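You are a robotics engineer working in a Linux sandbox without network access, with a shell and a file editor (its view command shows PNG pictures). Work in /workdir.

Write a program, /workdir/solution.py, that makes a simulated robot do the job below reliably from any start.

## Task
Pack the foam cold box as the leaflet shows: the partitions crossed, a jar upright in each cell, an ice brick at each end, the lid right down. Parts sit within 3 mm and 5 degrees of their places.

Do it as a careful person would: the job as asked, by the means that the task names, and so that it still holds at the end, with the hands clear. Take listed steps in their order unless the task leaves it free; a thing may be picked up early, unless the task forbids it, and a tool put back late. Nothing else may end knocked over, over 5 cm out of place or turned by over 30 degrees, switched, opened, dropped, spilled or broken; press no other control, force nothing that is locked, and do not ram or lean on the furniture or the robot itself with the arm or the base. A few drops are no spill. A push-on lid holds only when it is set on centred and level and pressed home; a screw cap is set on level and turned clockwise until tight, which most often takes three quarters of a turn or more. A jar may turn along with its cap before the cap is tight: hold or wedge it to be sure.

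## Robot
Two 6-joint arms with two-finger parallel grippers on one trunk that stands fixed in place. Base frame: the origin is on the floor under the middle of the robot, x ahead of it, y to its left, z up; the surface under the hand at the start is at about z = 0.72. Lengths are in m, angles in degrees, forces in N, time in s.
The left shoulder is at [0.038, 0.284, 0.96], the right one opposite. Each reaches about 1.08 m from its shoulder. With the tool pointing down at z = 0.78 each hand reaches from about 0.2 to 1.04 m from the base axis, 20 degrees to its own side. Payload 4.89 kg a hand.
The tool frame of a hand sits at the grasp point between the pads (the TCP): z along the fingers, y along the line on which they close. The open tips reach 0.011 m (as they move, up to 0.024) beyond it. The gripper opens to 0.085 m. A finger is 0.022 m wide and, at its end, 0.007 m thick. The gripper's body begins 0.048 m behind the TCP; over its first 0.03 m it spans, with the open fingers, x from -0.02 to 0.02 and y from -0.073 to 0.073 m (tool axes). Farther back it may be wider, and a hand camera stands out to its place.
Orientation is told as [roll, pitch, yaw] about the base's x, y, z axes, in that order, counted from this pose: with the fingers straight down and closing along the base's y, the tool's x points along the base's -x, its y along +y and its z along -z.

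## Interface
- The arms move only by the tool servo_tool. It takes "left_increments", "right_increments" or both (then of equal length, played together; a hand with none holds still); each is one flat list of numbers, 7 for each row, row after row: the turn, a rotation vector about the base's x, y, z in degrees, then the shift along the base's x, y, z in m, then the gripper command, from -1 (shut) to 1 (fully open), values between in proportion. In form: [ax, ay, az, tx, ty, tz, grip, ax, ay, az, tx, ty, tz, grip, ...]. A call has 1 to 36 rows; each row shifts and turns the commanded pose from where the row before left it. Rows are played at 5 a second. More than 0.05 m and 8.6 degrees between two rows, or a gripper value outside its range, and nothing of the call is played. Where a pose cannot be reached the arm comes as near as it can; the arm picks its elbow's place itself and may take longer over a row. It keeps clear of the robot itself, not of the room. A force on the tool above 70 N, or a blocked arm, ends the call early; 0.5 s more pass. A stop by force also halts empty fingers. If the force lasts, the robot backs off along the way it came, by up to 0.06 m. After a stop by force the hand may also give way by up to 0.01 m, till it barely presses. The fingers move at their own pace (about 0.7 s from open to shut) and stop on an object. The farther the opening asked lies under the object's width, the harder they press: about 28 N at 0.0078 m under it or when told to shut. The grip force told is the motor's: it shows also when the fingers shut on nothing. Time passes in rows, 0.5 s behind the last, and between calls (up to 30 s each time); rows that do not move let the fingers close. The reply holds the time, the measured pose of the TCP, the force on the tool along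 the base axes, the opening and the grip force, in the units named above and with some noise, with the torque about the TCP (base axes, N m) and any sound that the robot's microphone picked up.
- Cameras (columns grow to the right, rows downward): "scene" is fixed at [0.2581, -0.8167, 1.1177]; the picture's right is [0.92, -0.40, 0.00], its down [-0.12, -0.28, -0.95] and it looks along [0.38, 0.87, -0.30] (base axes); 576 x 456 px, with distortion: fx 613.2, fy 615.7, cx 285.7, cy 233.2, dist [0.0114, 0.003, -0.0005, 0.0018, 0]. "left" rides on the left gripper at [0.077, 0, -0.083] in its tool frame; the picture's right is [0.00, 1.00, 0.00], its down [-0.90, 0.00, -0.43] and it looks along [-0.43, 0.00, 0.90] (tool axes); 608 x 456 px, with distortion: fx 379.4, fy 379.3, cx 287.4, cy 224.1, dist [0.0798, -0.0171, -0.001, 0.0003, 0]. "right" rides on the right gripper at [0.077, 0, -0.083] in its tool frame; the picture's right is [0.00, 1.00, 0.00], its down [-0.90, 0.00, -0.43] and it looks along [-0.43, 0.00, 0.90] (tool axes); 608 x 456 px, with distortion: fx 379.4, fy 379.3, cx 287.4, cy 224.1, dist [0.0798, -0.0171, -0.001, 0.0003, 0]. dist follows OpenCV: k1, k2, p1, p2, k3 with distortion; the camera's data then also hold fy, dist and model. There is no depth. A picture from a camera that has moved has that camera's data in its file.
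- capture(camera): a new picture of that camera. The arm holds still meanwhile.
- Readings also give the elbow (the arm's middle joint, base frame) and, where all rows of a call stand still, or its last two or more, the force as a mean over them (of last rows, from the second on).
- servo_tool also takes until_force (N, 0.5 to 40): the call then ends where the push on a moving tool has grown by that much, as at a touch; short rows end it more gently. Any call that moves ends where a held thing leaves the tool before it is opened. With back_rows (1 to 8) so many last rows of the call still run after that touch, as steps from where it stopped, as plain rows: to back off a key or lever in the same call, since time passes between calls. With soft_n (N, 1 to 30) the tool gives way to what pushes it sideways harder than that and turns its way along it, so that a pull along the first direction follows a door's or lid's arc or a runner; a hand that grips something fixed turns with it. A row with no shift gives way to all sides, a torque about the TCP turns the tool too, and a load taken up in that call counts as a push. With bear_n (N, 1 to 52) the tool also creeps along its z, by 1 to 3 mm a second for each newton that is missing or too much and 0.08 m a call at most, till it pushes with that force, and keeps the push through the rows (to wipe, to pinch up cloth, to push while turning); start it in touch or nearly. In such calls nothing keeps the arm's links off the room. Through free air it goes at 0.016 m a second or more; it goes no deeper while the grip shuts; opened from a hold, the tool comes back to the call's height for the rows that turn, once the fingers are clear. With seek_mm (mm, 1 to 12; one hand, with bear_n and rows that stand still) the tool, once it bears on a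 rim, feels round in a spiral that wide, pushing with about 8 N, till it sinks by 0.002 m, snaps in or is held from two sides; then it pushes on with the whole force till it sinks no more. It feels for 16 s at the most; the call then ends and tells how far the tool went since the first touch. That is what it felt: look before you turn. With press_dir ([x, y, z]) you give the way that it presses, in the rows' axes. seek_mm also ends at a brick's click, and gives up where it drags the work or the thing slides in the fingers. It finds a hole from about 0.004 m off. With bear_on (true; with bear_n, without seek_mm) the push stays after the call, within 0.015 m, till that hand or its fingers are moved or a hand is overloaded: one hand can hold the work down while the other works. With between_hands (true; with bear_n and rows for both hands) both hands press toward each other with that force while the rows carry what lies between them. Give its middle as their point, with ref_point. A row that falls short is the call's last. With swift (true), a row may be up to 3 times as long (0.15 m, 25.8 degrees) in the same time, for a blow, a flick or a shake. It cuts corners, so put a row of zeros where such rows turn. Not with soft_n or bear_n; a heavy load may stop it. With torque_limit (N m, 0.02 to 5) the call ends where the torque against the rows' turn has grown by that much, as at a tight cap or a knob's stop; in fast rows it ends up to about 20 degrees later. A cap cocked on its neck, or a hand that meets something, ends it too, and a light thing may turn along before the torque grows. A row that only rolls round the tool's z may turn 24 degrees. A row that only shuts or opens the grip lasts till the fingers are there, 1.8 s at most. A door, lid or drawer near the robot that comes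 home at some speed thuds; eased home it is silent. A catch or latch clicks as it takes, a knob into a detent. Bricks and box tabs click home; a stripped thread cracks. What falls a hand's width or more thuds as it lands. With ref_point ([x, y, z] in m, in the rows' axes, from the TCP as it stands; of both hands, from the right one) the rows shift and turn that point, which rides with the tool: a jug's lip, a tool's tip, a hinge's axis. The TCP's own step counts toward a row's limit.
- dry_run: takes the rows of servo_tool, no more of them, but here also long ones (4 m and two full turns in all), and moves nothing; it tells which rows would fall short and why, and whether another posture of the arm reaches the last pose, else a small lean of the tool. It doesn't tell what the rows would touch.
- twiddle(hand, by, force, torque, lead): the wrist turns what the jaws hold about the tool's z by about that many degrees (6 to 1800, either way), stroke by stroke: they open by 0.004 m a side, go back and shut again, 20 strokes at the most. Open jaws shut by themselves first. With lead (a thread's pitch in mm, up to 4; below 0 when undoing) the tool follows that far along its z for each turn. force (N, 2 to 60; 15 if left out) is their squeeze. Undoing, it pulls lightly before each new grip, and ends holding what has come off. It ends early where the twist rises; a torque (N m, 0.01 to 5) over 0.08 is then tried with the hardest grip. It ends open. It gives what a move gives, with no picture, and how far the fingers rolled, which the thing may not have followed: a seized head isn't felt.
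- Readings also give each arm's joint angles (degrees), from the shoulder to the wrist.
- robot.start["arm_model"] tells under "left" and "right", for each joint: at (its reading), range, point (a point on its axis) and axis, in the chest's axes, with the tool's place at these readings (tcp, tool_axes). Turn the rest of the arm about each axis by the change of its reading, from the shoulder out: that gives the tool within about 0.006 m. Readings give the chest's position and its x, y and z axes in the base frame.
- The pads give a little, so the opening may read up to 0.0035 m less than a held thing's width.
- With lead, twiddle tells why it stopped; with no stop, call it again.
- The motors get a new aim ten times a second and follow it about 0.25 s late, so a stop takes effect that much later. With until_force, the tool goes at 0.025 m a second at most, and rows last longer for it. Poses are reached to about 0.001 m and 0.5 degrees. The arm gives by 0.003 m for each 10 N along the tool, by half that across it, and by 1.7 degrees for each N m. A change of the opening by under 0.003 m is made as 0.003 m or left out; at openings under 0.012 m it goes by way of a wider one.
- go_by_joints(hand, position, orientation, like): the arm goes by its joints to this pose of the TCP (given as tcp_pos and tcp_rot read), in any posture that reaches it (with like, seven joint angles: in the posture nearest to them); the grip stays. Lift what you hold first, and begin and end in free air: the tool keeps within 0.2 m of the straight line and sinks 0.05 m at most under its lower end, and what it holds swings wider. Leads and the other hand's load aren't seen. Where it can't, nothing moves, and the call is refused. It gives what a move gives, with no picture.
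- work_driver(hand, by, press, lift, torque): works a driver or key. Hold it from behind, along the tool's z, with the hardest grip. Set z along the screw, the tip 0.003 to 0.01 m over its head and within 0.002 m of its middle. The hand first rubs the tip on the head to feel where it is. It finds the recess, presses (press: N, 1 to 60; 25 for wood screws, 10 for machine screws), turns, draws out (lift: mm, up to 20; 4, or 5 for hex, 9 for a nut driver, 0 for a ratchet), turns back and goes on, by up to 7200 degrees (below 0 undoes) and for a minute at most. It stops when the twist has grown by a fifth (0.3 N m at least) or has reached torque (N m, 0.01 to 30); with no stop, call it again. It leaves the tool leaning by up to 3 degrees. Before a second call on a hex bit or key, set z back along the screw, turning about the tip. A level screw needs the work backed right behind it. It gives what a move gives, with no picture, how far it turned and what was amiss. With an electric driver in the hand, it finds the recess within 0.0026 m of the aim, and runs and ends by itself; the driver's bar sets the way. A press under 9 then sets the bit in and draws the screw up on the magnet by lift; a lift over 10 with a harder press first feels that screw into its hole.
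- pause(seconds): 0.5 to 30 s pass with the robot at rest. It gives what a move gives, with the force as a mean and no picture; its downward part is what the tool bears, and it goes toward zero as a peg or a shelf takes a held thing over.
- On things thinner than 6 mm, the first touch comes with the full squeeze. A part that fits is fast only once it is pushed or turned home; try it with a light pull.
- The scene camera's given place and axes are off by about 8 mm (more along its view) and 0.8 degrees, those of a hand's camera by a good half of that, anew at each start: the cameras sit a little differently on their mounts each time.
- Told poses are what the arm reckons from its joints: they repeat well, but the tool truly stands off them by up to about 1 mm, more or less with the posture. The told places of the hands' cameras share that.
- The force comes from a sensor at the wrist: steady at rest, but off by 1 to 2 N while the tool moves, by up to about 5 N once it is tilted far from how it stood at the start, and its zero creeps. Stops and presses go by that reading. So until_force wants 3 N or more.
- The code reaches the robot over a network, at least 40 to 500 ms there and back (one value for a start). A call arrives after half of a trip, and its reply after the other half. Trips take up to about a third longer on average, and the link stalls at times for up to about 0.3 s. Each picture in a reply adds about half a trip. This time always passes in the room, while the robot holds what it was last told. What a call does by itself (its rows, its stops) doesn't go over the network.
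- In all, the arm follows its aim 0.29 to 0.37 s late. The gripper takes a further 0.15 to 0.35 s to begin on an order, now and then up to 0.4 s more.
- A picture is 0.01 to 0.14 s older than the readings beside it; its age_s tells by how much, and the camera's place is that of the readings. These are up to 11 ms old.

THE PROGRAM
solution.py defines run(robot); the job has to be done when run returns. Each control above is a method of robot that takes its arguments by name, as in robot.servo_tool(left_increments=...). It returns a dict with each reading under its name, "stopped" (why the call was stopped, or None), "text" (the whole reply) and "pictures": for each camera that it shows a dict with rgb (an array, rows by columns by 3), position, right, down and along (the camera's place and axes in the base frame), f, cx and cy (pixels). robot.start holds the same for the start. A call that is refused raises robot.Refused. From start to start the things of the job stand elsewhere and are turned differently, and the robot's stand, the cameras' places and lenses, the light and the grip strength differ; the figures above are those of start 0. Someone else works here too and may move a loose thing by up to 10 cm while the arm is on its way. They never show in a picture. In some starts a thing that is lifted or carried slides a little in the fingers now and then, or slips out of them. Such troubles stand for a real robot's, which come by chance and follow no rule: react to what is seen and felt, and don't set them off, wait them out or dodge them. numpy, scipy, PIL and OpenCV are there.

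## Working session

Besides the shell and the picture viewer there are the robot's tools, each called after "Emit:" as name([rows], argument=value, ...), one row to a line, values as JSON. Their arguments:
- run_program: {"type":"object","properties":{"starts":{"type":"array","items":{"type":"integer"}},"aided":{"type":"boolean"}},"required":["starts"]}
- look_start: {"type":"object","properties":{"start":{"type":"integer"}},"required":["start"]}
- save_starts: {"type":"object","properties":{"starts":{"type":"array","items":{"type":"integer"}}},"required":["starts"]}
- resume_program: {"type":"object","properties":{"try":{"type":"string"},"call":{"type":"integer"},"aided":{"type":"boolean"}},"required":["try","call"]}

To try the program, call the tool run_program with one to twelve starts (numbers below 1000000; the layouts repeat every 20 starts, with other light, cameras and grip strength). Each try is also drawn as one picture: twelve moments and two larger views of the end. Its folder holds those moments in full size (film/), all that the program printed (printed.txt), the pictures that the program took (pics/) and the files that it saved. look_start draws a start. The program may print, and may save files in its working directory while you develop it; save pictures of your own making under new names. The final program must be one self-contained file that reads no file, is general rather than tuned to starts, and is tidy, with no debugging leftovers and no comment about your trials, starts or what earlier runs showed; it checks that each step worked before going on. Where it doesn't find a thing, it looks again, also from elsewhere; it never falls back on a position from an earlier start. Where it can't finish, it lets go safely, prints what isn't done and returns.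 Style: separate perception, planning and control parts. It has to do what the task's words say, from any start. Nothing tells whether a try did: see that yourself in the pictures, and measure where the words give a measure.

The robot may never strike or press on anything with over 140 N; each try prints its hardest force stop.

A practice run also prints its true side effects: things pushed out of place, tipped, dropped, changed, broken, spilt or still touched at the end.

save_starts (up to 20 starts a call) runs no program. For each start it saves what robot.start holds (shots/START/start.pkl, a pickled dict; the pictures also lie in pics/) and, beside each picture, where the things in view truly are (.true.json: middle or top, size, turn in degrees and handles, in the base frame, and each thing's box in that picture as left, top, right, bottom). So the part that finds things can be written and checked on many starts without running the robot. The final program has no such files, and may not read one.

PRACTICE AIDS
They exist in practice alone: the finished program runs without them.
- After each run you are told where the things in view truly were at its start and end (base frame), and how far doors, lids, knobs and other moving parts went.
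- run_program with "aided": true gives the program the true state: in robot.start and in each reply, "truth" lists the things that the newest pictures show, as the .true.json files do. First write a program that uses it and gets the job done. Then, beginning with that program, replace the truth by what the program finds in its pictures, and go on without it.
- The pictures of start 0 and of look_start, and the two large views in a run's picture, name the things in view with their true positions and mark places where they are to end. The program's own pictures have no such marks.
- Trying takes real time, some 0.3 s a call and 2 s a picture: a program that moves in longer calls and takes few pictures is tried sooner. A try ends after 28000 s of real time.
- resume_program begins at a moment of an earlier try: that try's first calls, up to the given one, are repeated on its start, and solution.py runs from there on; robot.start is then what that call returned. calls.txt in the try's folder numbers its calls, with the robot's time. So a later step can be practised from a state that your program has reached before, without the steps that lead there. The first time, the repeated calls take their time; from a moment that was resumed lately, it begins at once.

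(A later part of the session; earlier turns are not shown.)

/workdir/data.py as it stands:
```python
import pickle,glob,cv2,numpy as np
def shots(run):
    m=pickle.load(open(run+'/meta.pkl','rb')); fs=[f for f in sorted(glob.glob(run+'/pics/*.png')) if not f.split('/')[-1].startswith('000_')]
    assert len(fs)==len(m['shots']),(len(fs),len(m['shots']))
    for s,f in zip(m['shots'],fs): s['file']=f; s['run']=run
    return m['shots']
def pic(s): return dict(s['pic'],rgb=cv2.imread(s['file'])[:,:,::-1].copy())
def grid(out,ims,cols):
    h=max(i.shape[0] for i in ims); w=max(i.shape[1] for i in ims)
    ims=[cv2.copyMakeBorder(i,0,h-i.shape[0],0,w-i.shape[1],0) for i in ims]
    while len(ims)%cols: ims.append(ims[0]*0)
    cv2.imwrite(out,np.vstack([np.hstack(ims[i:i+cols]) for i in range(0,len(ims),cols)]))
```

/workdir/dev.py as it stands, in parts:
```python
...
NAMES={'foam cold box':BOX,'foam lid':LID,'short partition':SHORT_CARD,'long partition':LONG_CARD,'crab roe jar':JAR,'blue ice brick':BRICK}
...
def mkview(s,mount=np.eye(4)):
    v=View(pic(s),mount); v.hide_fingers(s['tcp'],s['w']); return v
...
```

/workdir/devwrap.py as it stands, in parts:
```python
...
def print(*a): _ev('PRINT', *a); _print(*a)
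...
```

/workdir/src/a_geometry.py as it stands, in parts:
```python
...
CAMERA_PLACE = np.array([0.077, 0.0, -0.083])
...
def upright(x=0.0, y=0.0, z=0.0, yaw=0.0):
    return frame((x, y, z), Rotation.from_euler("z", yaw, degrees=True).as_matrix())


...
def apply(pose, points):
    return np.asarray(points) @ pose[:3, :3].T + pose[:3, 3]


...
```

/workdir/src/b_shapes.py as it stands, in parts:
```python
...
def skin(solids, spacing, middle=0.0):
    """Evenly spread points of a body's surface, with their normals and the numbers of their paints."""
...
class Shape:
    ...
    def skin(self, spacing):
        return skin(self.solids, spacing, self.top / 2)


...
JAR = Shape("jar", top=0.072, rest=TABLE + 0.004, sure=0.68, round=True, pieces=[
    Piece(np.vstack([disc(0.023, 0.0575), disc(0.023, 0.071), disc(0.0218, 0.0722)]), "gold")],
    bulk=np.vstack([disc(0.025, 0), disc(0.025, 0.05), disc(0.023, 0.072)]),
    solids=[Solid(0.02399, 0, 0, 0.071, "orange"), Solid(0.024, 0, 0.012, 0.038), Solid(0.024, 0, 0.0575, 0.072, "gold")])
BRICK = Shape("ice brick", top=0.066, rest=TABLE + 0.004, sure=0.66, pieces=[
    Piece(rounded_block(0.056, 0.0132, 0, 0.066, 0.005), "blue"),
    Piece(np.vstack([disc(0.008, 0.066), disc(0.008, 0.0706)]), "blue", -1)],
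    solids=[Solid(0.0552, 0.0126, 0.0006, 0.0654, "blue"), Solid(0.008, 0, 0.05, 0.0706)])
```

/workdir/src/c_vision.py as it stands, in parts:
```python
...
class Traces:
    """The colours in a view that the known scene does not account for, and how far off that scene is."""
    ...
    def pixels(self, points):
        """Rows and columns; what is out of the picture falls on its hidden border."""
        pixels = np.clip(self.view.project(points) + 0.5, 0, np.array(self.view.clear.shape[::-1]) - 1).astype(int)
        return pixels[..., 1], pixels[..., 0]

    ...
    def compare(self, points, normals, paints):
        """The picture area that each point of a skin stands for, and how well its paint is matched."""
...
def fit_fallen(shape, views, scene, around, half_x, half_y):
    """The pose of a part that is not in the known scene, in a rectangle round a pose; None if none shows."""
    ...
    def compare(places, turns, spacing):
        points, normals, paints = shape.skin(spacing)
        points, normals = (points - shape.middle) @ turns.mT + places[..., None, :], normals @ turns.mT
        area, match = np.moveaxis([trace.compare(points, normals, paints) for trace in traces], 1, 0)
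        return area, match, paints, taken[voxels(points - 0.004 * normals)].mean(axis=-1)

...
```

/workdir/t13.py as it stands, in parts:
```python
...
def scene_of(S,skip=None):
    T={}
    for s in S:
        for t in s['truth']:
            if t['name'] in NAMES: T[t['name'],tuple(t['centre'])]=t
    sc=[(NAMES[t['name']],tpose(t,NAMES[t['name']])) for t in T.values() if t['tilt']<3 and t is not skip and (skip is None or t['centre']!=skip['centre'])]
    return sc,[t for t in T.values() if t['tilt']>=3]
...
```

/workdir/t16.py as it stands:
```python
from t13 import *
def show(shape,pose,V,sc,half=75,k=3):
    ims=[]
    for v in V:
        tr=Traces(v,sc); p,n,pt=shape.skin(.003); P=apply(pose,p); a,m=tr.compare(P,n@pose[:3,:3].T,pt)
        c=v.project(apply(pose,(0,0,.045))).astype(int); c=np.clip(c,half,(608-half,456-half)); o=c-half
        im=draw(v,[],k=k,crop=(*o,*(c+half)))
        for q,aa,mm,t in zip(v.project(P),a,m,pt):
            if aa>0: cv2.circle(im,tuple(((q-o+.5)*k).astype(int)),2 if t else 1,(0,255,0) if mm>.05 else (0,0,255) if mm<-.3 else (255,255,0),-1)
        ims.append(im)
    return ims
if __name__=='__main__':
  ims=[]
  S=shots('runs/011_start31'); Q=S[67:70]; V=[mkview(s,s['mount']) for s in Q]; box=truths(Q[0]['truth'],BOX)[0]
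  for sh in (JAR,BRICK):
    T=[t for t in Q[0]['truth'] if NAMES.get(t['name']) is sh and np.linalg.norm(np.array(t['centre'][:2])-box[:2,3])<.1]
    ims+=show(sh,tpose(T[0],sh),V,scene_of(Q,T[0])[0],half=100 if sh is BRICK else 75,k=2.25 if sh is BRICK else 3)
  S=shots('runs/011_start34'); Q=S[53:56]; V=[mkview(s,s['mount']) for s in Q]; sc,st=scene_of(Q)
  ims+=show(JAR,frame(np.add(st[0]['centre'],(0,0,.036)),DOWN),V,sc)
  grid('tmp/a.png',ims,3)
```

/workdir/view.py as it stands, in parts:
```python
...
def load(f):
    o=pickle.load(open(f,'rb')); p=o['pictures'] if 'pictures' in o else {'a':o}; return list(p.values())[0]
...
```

View /workdir/tmp/g.png

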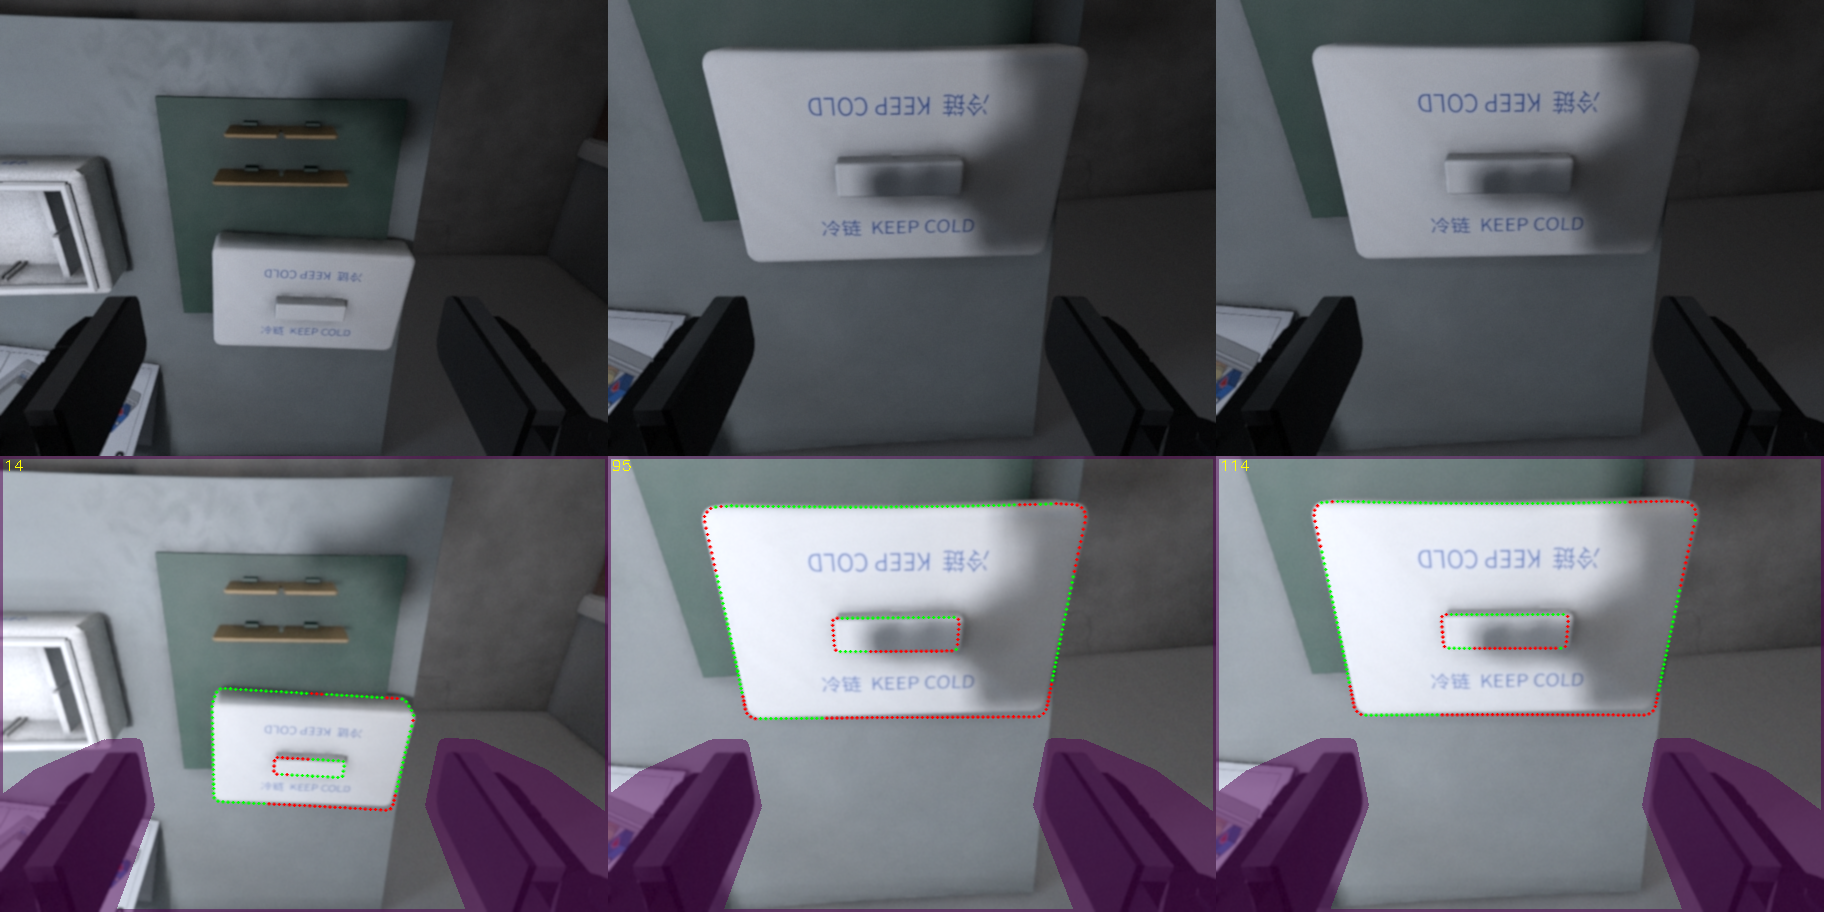

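```bash
cd /workdir && python3 - <<'E'
import pickle,glob
for r in sorted(glob.glob('runs/0*')):
    try: m=pickle.load(open(r+'/meta.pkl','rb'))
    except Exception: continue
    if 'ev' not in m: continue
    L=m['log']
    for i,l in enumerate(L):
        if l['tag'].startswith('close_box/take/grasp/shut_on') and 'shut_on' not in L[i-1]['tag']:
            print(r[5:],' | '.join('%s %.1f %.1f%s'%(x['tag'].split('/')[-3][:4],x['o']['left_gripper_width']*1e3,x['o']['left_gripper_force'],'!' if x['o']['stopped'] else '') for x in L[i:i+5] if x['side']=='left'), 'jarF', max(x['o']['right_gripper_force'] for x in L))
E
python3 - <<'E'
import pickle
m=pickle.load(open('/workdir/runs/017_start50/meta.pkl','rb'))
for i in (184,185,208,209,210): print(i,m['log'][i]['o']['text'][:420],'\n')
E
```

```text
011_start31 set_ 23.9 0.0 | shut 24.7 4.0! | shut 23.6 1.2 | rise 23.6 1.1 | clos 23.6 1.0 jarF 25.6
011_start32 set_ 23.5 3.3 | rise 23.1 1.8 | clos 22.8 1.7 | clos 22.8 1.6 | clos 22.8 1.5 jarF 29.4
011_start33 set_ 24.0 4.3 | rise 23.6 3.7 | clos 23.2 1.5 | clos 23.2 1.3 jarF 39.3
011_start36 set_ 23.6 4.4 | rise 22.8 2.0 | clos 22.8 1.7 | clos 22.8 1.4 jarF 40.3
011_start37 set_ 27.1 1.9! | set_ 24.4 1.9 | rise 24.0 1.3 | clos 24.0 1.0 | clos 23.6 1.4 jarF 22.4
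011_start39 set_ 24.4 2.8 | rise 24.1 1.4 | clos 24.9 1.1! | clos 22.9 0.1 | chec 22.9 0.2 jarF 29.4
011_start39 set_ 24.9 3.3 | rise 24.1 1.6 | clos 24.1 1.8 | clos 24.1 1.3 jarF 29.4
011_start40 set_ 24.1 3.3 | rise 23.4 1.9 | clos 23.4 0.9 | clos 23.4 1.2 | clos 23.4 0.8 jarF 38.3
011_start41 set_ 33.1 0.4! | set_ 22.6 2.9 | rise 22.2 2.2 | clos 22.2 2.4 | clos 22.2 2.2 jarF 44.2
016_start35 set_ 24.1 3.5 | rise 23.2 1.6 | clos 23.2 1.5 | clos 23.2 1.7 jarF 43.2
016_start38 set_ 24.2 4.0 | rise 23.0 2.7 | clos 23.0 2.0 | clos 23.0 1.7 jarF 30.7
016_start43 set_ 32.8 0.1 | hold 25.2 5.0! | hold 23.2 3.0 | rise 22.7 2.3 | clos 22.7 2.5 jarF 24.5
017_start42 set_ 24.3 2.9 | rise 23.7 1.6 | clos 26.7 1.6! | clos 22.8 0.0 | hold 22.8 0.0 jarF 33.2
017_start42 set_ 24.3 3.0 | rise 24.0 1.6 | clos 23.7 1.6 | clos 23.7 0.0 | hold 23.7 0.1 jarF 33.2
017_start45 set_ 24.4 3.6 | rise 23.5 1.4 | clos 23.5 1.3 | clos 23.1 0.0 | hold 23.1 0.1 jarF 26.5
017_start46 set_ 24.0 3.9 | rise 23.5 1.9 | clos 23.5 2.0 | clos 23.3 0.1 | hold 23.3 0.0 jarF 35.4
017_start49 set_ 24.0 2.6 | rise 23.5 1.7 | clos 23.5 0.2 | hold 23.5 0.1 | look 85.3 0.0 jarF 44.2
017_start50 set_ 23.2 15.4 | rise 22.8 0.2! | hold 22.8 0.1 | rise 22.8 0.0 | look 85.1 0.0 jarF 24.2
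017_start50 set_ 22.4 19.4 | rise 22.8 0.1! | hold 22.8 0.0 | rise 22.8 0.0 | look 85.1 0.0 jarF 24.2
017_start50 set_ 25.1 5.9! | set_ 31.2 2.0! | set_ 23.6 4.6 | rise 23.2 2.7 | clos 23.2 1.9 jarF 24.2
017_start53 set_ 23.9 1.7 | rise 23.5 1.5 | clos 23.1 0.1 | hold 23.1 0.0 | look 85.3 0.1 jarF 43.5
017_start53 set_ 23.9 3.9 | rise 23.5 2.1 | clos 23.5 1.9 | clos 23.1 0.0 | hold 23.1 0.0 jarF 43.5
184 t: 495.0
left_tcp_pos: [0.7569, 0.3073, 0.7984]
left_tcp_rot: [0.2, 0.1, 90.7]
left_ft_force: [-0.4, -0.2, 0.7]
left_mean force: [0.16, -0.25, 0.54]
left_ft_torque: [0.02, -0.02, 0.01]
left_gripper_width: 0.0232
left_gripper_force: 15.4
left_joint angles: [-1.8, 41.5, 0.0, 85.7, 127.1, 89.9, 88.9]
left_elbow: [0.342, 0.4219, 1.2781]
right_tcp_pos: [0.4492, -0.4198, 1.05]
right_tcp_rot: [0.0, 0.0, 0.2]
right_ft_force: 

185 t: 496.2
left_tcp_pos: [0.7572, 0.3075, 0.8706]
left_tcp_rot: [0.1, 0.1, 90.7]
left_ft_force: [0.0, -0.1, -0.7]
left_ft_torque: [0.01, -0.02, -0.02]
left_gripper_width: 0.0228
left_gripper_force: 0.2
left_joint angles: [-1.8, 36.2, 0.0, 82.9, 119.0, 89.9, 88.9]
left_elbow: [0.3111, 0.421, 1.3029]
right_tcp_pos: [0.4494, -0.4197, 1.0499]
right_tcp_rot: [0.0, 0.1, 0.2]
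right_ft_force: [0.1, -0.4, -0.6]
right_ft_torque: 

208 t: 559.6
left_tcp_pos: [0.7564, 0.3075, 0.799]
left_tcp_rot: [0.2, -0.1, 90.7]
left_ft_force: [0.0, 0.4, 1.2]
left_mean force: [0.12, 0.1, 0.6]
left_ft_torque: [-0.07, 0.1, 0.0]
left_gripper_width: 0.0251
left_gripper_force: 5.9
left_joint angles: [-1.8, 41.5, 0.0, 85.7, 127.0, 90.1, 89.0]
left_elbow: [0.3418, 0.4221, 1.278]
right_tcp_pos: [0.4492, -0.4198, 1.05]
right_tcp_rot: [0.0, 0.0, 0.2]
right_ft_force: [-0.2,  

209 t: 561.9
left_tcp_pos: [0.7563, 0.3075, 0.7991]
left_tcp_rot: [0.2, -0.1, 90.7]
left_ft_force: [0.0, 0.5, 0.6]
left_mean force: [0.22, 0.24, 0.72]
left_ft_torque: [-0.09, 0.0, 0.01]
left_gripper_width: 0.0312
left_gripper_force: 2.0
left_joint angles: [-1.8, 41.5, 0.0, 85.8, 127.0, 90.1, 89.0]
left_elbow: [0.341, 0.422, 1.278]
right_tcp_pos: [0.4493, -0.4198, 1.05]
right_tcp_rot: [0.0, 0.0, 0.2]
right_ft_force: [0.1, 

210 t: 563.2
left_tcp_pos: [0.7563, 0.3075, 0.7992]
left_tcp_rot: [0.2, -0.1, 90.7]
left_ft_force: [0.2, 0.7, 0.9]
left_mean force: [0.3, 0.27, 0.71]
left_ft_torque: [-0.1, 0.02, 0.02]
left_gripper_width: 0.0236
left_gripper_force: 4.6
left_joint angles: [-1.8, 41.5, 0.0, 85.7, 127.0, 90.1, 89.0]
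left_elbow: [0.341, 0.4219, 1.2789]
right_tcp_pos: [0.4492, -0.4198, 1.05]
right_tcp_rot: [0.0, 0.0, 0.2]
right_ft_force: [-0. 
```

```bash
cd /workdir && cat t13.py; python3 -c "
from data import *
L=[('017_start44',(74,75,76)),('017_start46',(87,88,89)),('017_start46',(59,63,73)),('017_start53',(89,90,69))]
ims=[]
for r,I in L:
    S=shots('runs/'+r); ims+=[cv2.resize(cv2.imread(S[i]['file']),None,fx=.9,fy=.9) for i in I]
grid('tmp/g.png',ims,3)"
```

```text
from dev import *
def tpose(t,shape):
    c=t['centre']; return upright(c[0],c[1],c[2]-t['size'][2]/2,t['yaw']+(90 if shape is BRICK else 0))
def scene_of(S,skip=None):
    T={}
    for s in S:
        for t in s['truth']:
            if t['name'] in NAMES: T[t['name'],tuple(t['centre'])]=t
    sc=[(NAMES[t['name']],tpose(t,NAMES[t['name']])) for t in T.values() if t['tilt']<3 and t is not skip and (skip is None or t['centre']!=skip['centre'])]
    return sc,[t for t in T.values() if t['tilt']>=3]
def overlay(v,shape,pose):
    im=draw(v,[])
    if pose is not None:
        p,n,k=shape.skin(.004); P=apply(pose,p); ok=((v.pose[:3,3]-P)*(n@pose[:3,:3].T)).sum(1)>0
        for q,c in zip(v.project(P[ok]),k[ok]): cv2.circle(im,tuple(np.round(q).astype(int)),1,[(255,0,255),(0,255,0),(0,0,255),(0,255,255)][c],-1)
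    return im
def report(shape,r):
    if r is None: return 'None'
    pose,area,match,paints=r
    return '%s tilt %.0f | '%(apply(pose,(0,0,.036 if shape is JAR else .0353)).round(4),tilt_of(pose))+' '.join('%s a%.0f m%.2f'%(list(PAINTS)[k][:2],area[:,paints==k].sum()/len(area),(area*match)[:,paints==k].sum()/(1e-9+area[:,paints==k].sum())) for k in sorted(set(paints)))
if __name__=='__main__':
  ims=[]
  for r,ks,shape in (('34',(53,54,55),JAR),('34',(58,),JAR),('38',(69,70),BRICK),('38',(77,),BRICK),('30',(61,62,63),BRICK)):
    S=shots('runs/011_start'+r); S=[S[k] for k in ks]; V=[mkview(s,s['mount']) for s in S]
    sc,st=scene_of(S); t0=time.time()
    res=fit_fallen(shape,V,sc,np.array(st[0]['centre'])+(.02,.02,0),.1 if len(ks)>1 else .25)
    print(r,st[0]['centre'],st[0]['tilt'],report(shape,res),'%.1fs'%(time.time()-t0))
    ims+=[overlay(v,shape,res and res[0]) for v in V]
  grid('tmp/a.png',ims[:3]+ims[4:],3)
```

View /workdir/tmp/g.png

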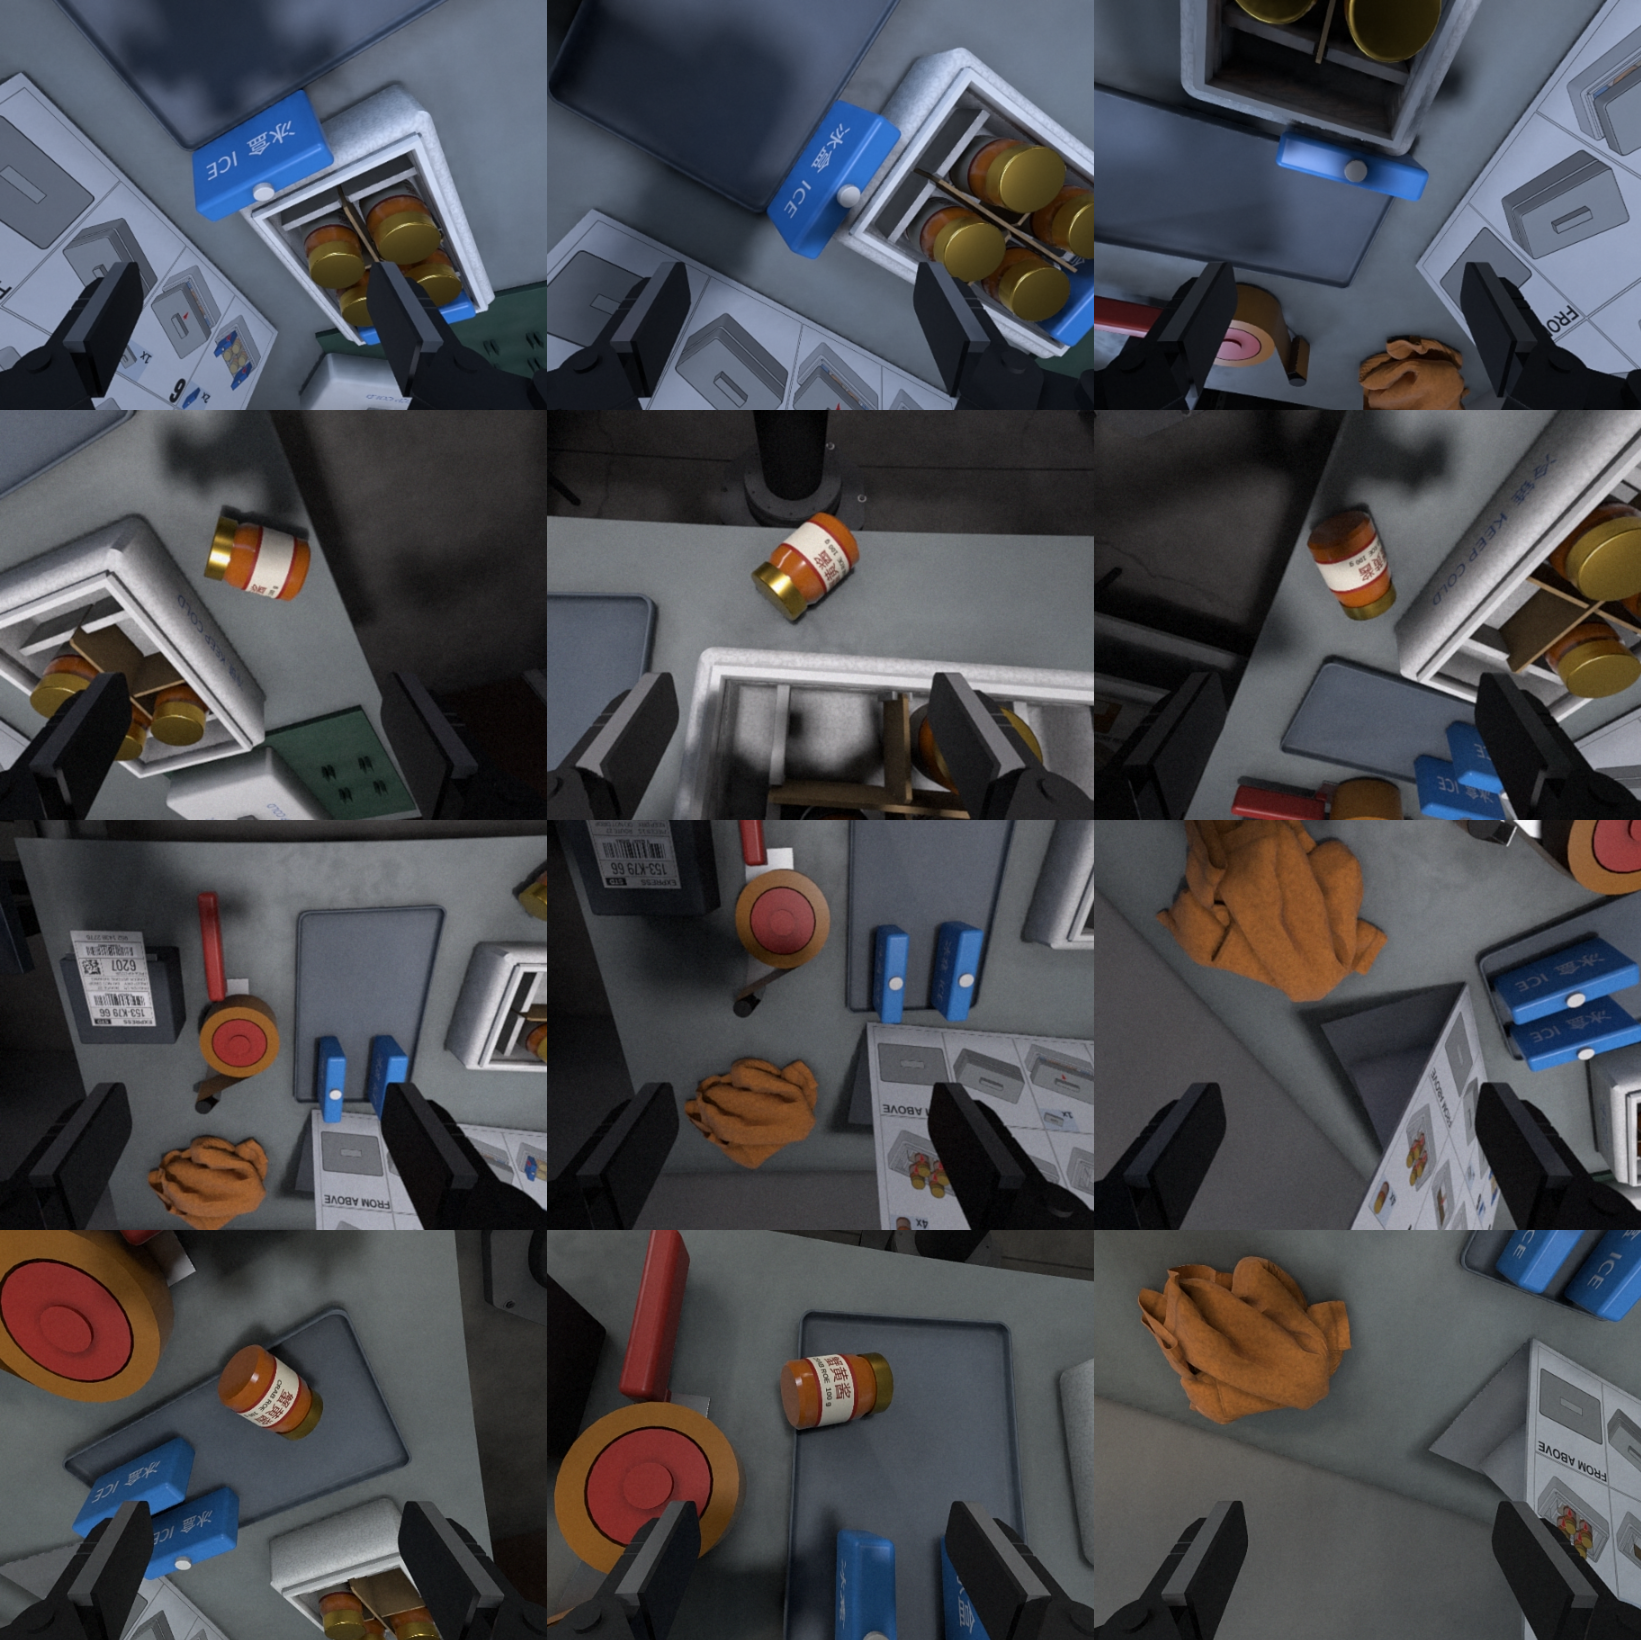

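```bash
cd /workdir && cat > fal.py <<'E'
from t13 import *
import pickle,re
def cases(pats=('016_*','017_*')):
    out=[]
    for pat in pats:
      for r in sorted(glob.glob('runs/'+pat)):
        S=shots(r); m=pickle.load(open(r+'/meta.pkl','rb'))
        for c,k,t in m['ev']:
            if t.startswith('fallen'):
                shape=JAR if ' jar m' in t else BRICK
                n=3 if ('retrieve' in t or 'look_into_box' in S[k]['name']) else 1
                Q=S[k-n+1:k+1]; kind='box' if 'look_into_box' in S[k]['name'] else 'near' if n==3 else 'sweep'
                sc,st=scene_of(Q); st=[x for x in st if NAMES[x['name']] is shape]
                out.append(dict(run=r[5:],k=k,shape=shape,Q=Q,kind=kind,scene=sc,stray=st,text=t))
    return out
def aim(s,d):
    sight=CAMERA_PLACE+d*np.array([-np.sin(np.radians(18)),0,np.cos(np.radians(18))]); return apply(s['tcp'],sight)
def fit(c):
    V=[mkview(s,s['mount']) for s in c['Q']]
    if c['kind']=='box': a=(c['Q'][0]['box'],.13,.085)
    elif c['kind']=='near': a=(upright(*aim(c['Q'][0],.27)),.05,.05)
    else: a=(upright(*aim(c['Q'][0],.42)),.22,.28)
    return V,fit_fallen(c['shape'],V,c['scene'],*a)
if __name__=='__main__':
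    C=[c for c in cases() if c['kind']=='near' and c['shape'] is JAR and c['stray']]; seen=set()
    for c in C:
        key=(c['run'],tuple(c['stray'][0]['centre']))
        if key in seen: continue
        seen.add(key)
        import dev; R={}
        fit_fallen.__globals__['_note']=lambda sh,m,s,p:R.update(p=p,m=m,s=s)
        V,_=fit(c)
        if not R: continue
        p,n,pt=JAR.skin(.003); P=apply(R['p'],p); N=n@R['p'][:3,:3].T; line=''
        for v in V:
            lv=np.log(v.rgb+6); col=lv[...,::2]-lv[...,1:2]; b=v.rgb.sum(2); neu=(np.abs(col).max(2)<.35)&(b>=np.median(b)); col-=np.median(col[neu],0)
            tr=Traces(v,c['scene']); a,_=tr.compare(P,N,pt); f=a*((tr.eye-P)**2).sum(1); px=tr.pixels(P)
            for k in (2,1):
                q=col[px][(f>.6)&(pt==k)]
                line+=' %s(%.2f %.2f %.2f|%.2f)'%('.go'[k],*np.percentile(q[:,0],(25,50,75)),np.median(q[:,1])) if len(q)>15 else ' '*25
        print(c['run'][4:],c['k'],c['stray'][0]['tilt'],'s%.2f'%R['s'],line)
E
time python3 fal.py; nproc
```

```text
start38 37 59 s0.47  o(0.57 0.65 0.69|-0.99) g(0.25 0.27 0.29|-0.96) o(0.63 0.67 0.69|-0.99) g(0.25 0.27 0.28|-0.95) o(0.56 0.65 0.68|-0.80) g(0.22 0.23 0.25|-0.85)
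start38 79 90 s0.44  o(0.60 0.67 0.69|-1.05) g(0.25 0.27 0.28|-0.89) o(0.62 0.67 0.69|-1.01) g(0.24 0.26 0.27|-0.88) o(0.49 0.63 0.67|-0.69) g(0.23 0.24 0.26|-0.90)
start45 63 52 s0.32  o(0.59 0.64 0.67|-0.77) g(0.20 0.22 0.24|-0.81) o(0.63 0.66 0.68|-0.91) g(0.13 0.25 0.27|-0.86) o(0.57 0.65 0.67|-0.98) g(0.22 0.24 0.27|-0.87)
start45 70 180 s0.79  o(0.65 0.67 0.68|-1.13)                          o(0.59 0.63 0.64|-0.78)                          o(0.66 0.67 0.67|-1.18)                         
start46 71 90 s0.79  o(0.48 0.50 0.51|-0.66)                          o(0.48 0.50 0.51|-0.67)                          o(0.45 0.48 0.50|-0.60)                         
start46 118 90 s0.45  o(0.53 0.66 0.69|-0.87) g(0.19 0.25 0.27|-0.85) o(0.56 0.65 0.69|-0.80) g(0.17 0.23 0.26|-0.81) o(0.60 0.67 0.70|-0.84) g(0.22 0.25 0.27|-0.83)
start51 43 180 s0.86  o(0.65 0.66 0.67|-1.11)                          o(0.63 0.64 0.65|-0.92)                          o(0.63 0.65 0.66|-0.97)                         
start53 67 102 s0.84  o(0.49 0.50 0.52|-0.67)                          o(0.49 0.50 0.52|-0.67)                          o(0.48 0.50 0.52|-0.60)                         
2
real	0m27.511s
user	0m26.708s
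sys	0m0.931s
```

```bash
cd /workdir && cat > t21.py <<'E'
from fal import *
from t16 import show
ims=[]
for c in cases():
    if (c['run'],c['k']) in (('016_start38',79),('017_start46',118),('017_start45',63)):
        R={}; fit_fallen.__globals__['_note']=lambda sh,m,s,p:R.update(p=p,m=m,s=s)
        V,_=fit(c); ims+=show(JAR,R['p'],V,c['scene'],half=65,k=3.5)
        p,n,pt=JAR.skin(.002); A=[Traces(v,c['scene']).compare(apply(R['p'],p),n@R['p'][:3,:3].T,pt) for v in V]; a=np.array([x[0] for x in A]); m=np.array([x[1] for x in A])
        print(c['run'],' '.join('%d:%.1f'%(z,(a*m)[:,s].sum()/(a[:,s].sum()+1e-9)) for z in range(0,74,4) for s in [np.abs(p[:,2]*1000-z)<=2]))
grid('tmp/g.png',ims,3)
E
python3 t21.py
```

```text
016_start38 0:0.2 4:0.8 8:0.6 12:-0.1 16:0.1 20:0.1 24:0.1 28:0.1 32:0.1 36:-0.0 40:-0.4 44:0.7 48:0.8 52:0.7 56:0.3 60:0.8 64:0.9 68:0.7 72:0.4
017_start45 0:0.0 4:0.7 8:0.3 12:-0.0 16:0.1 20:0.1 24:0.1 28:0.1 32:0.1 36:-0.0 40:-0.1 44:0.6 48:0.7 52:0.6 56:0.2 60:0.5 64:0.6 68:0.6 72:0.3
017_start46 0:0.4 4:0.8 8:0.5 12:-0.1 16:0.1 20:0.1 24:0.1 28:0.1 32:0.1 36:-0.0 40:-0.3 44:0.7 48:0.8 52:0.8 56:0.3 60:0.7 64:0.8 68:0.6 72:0.3
```

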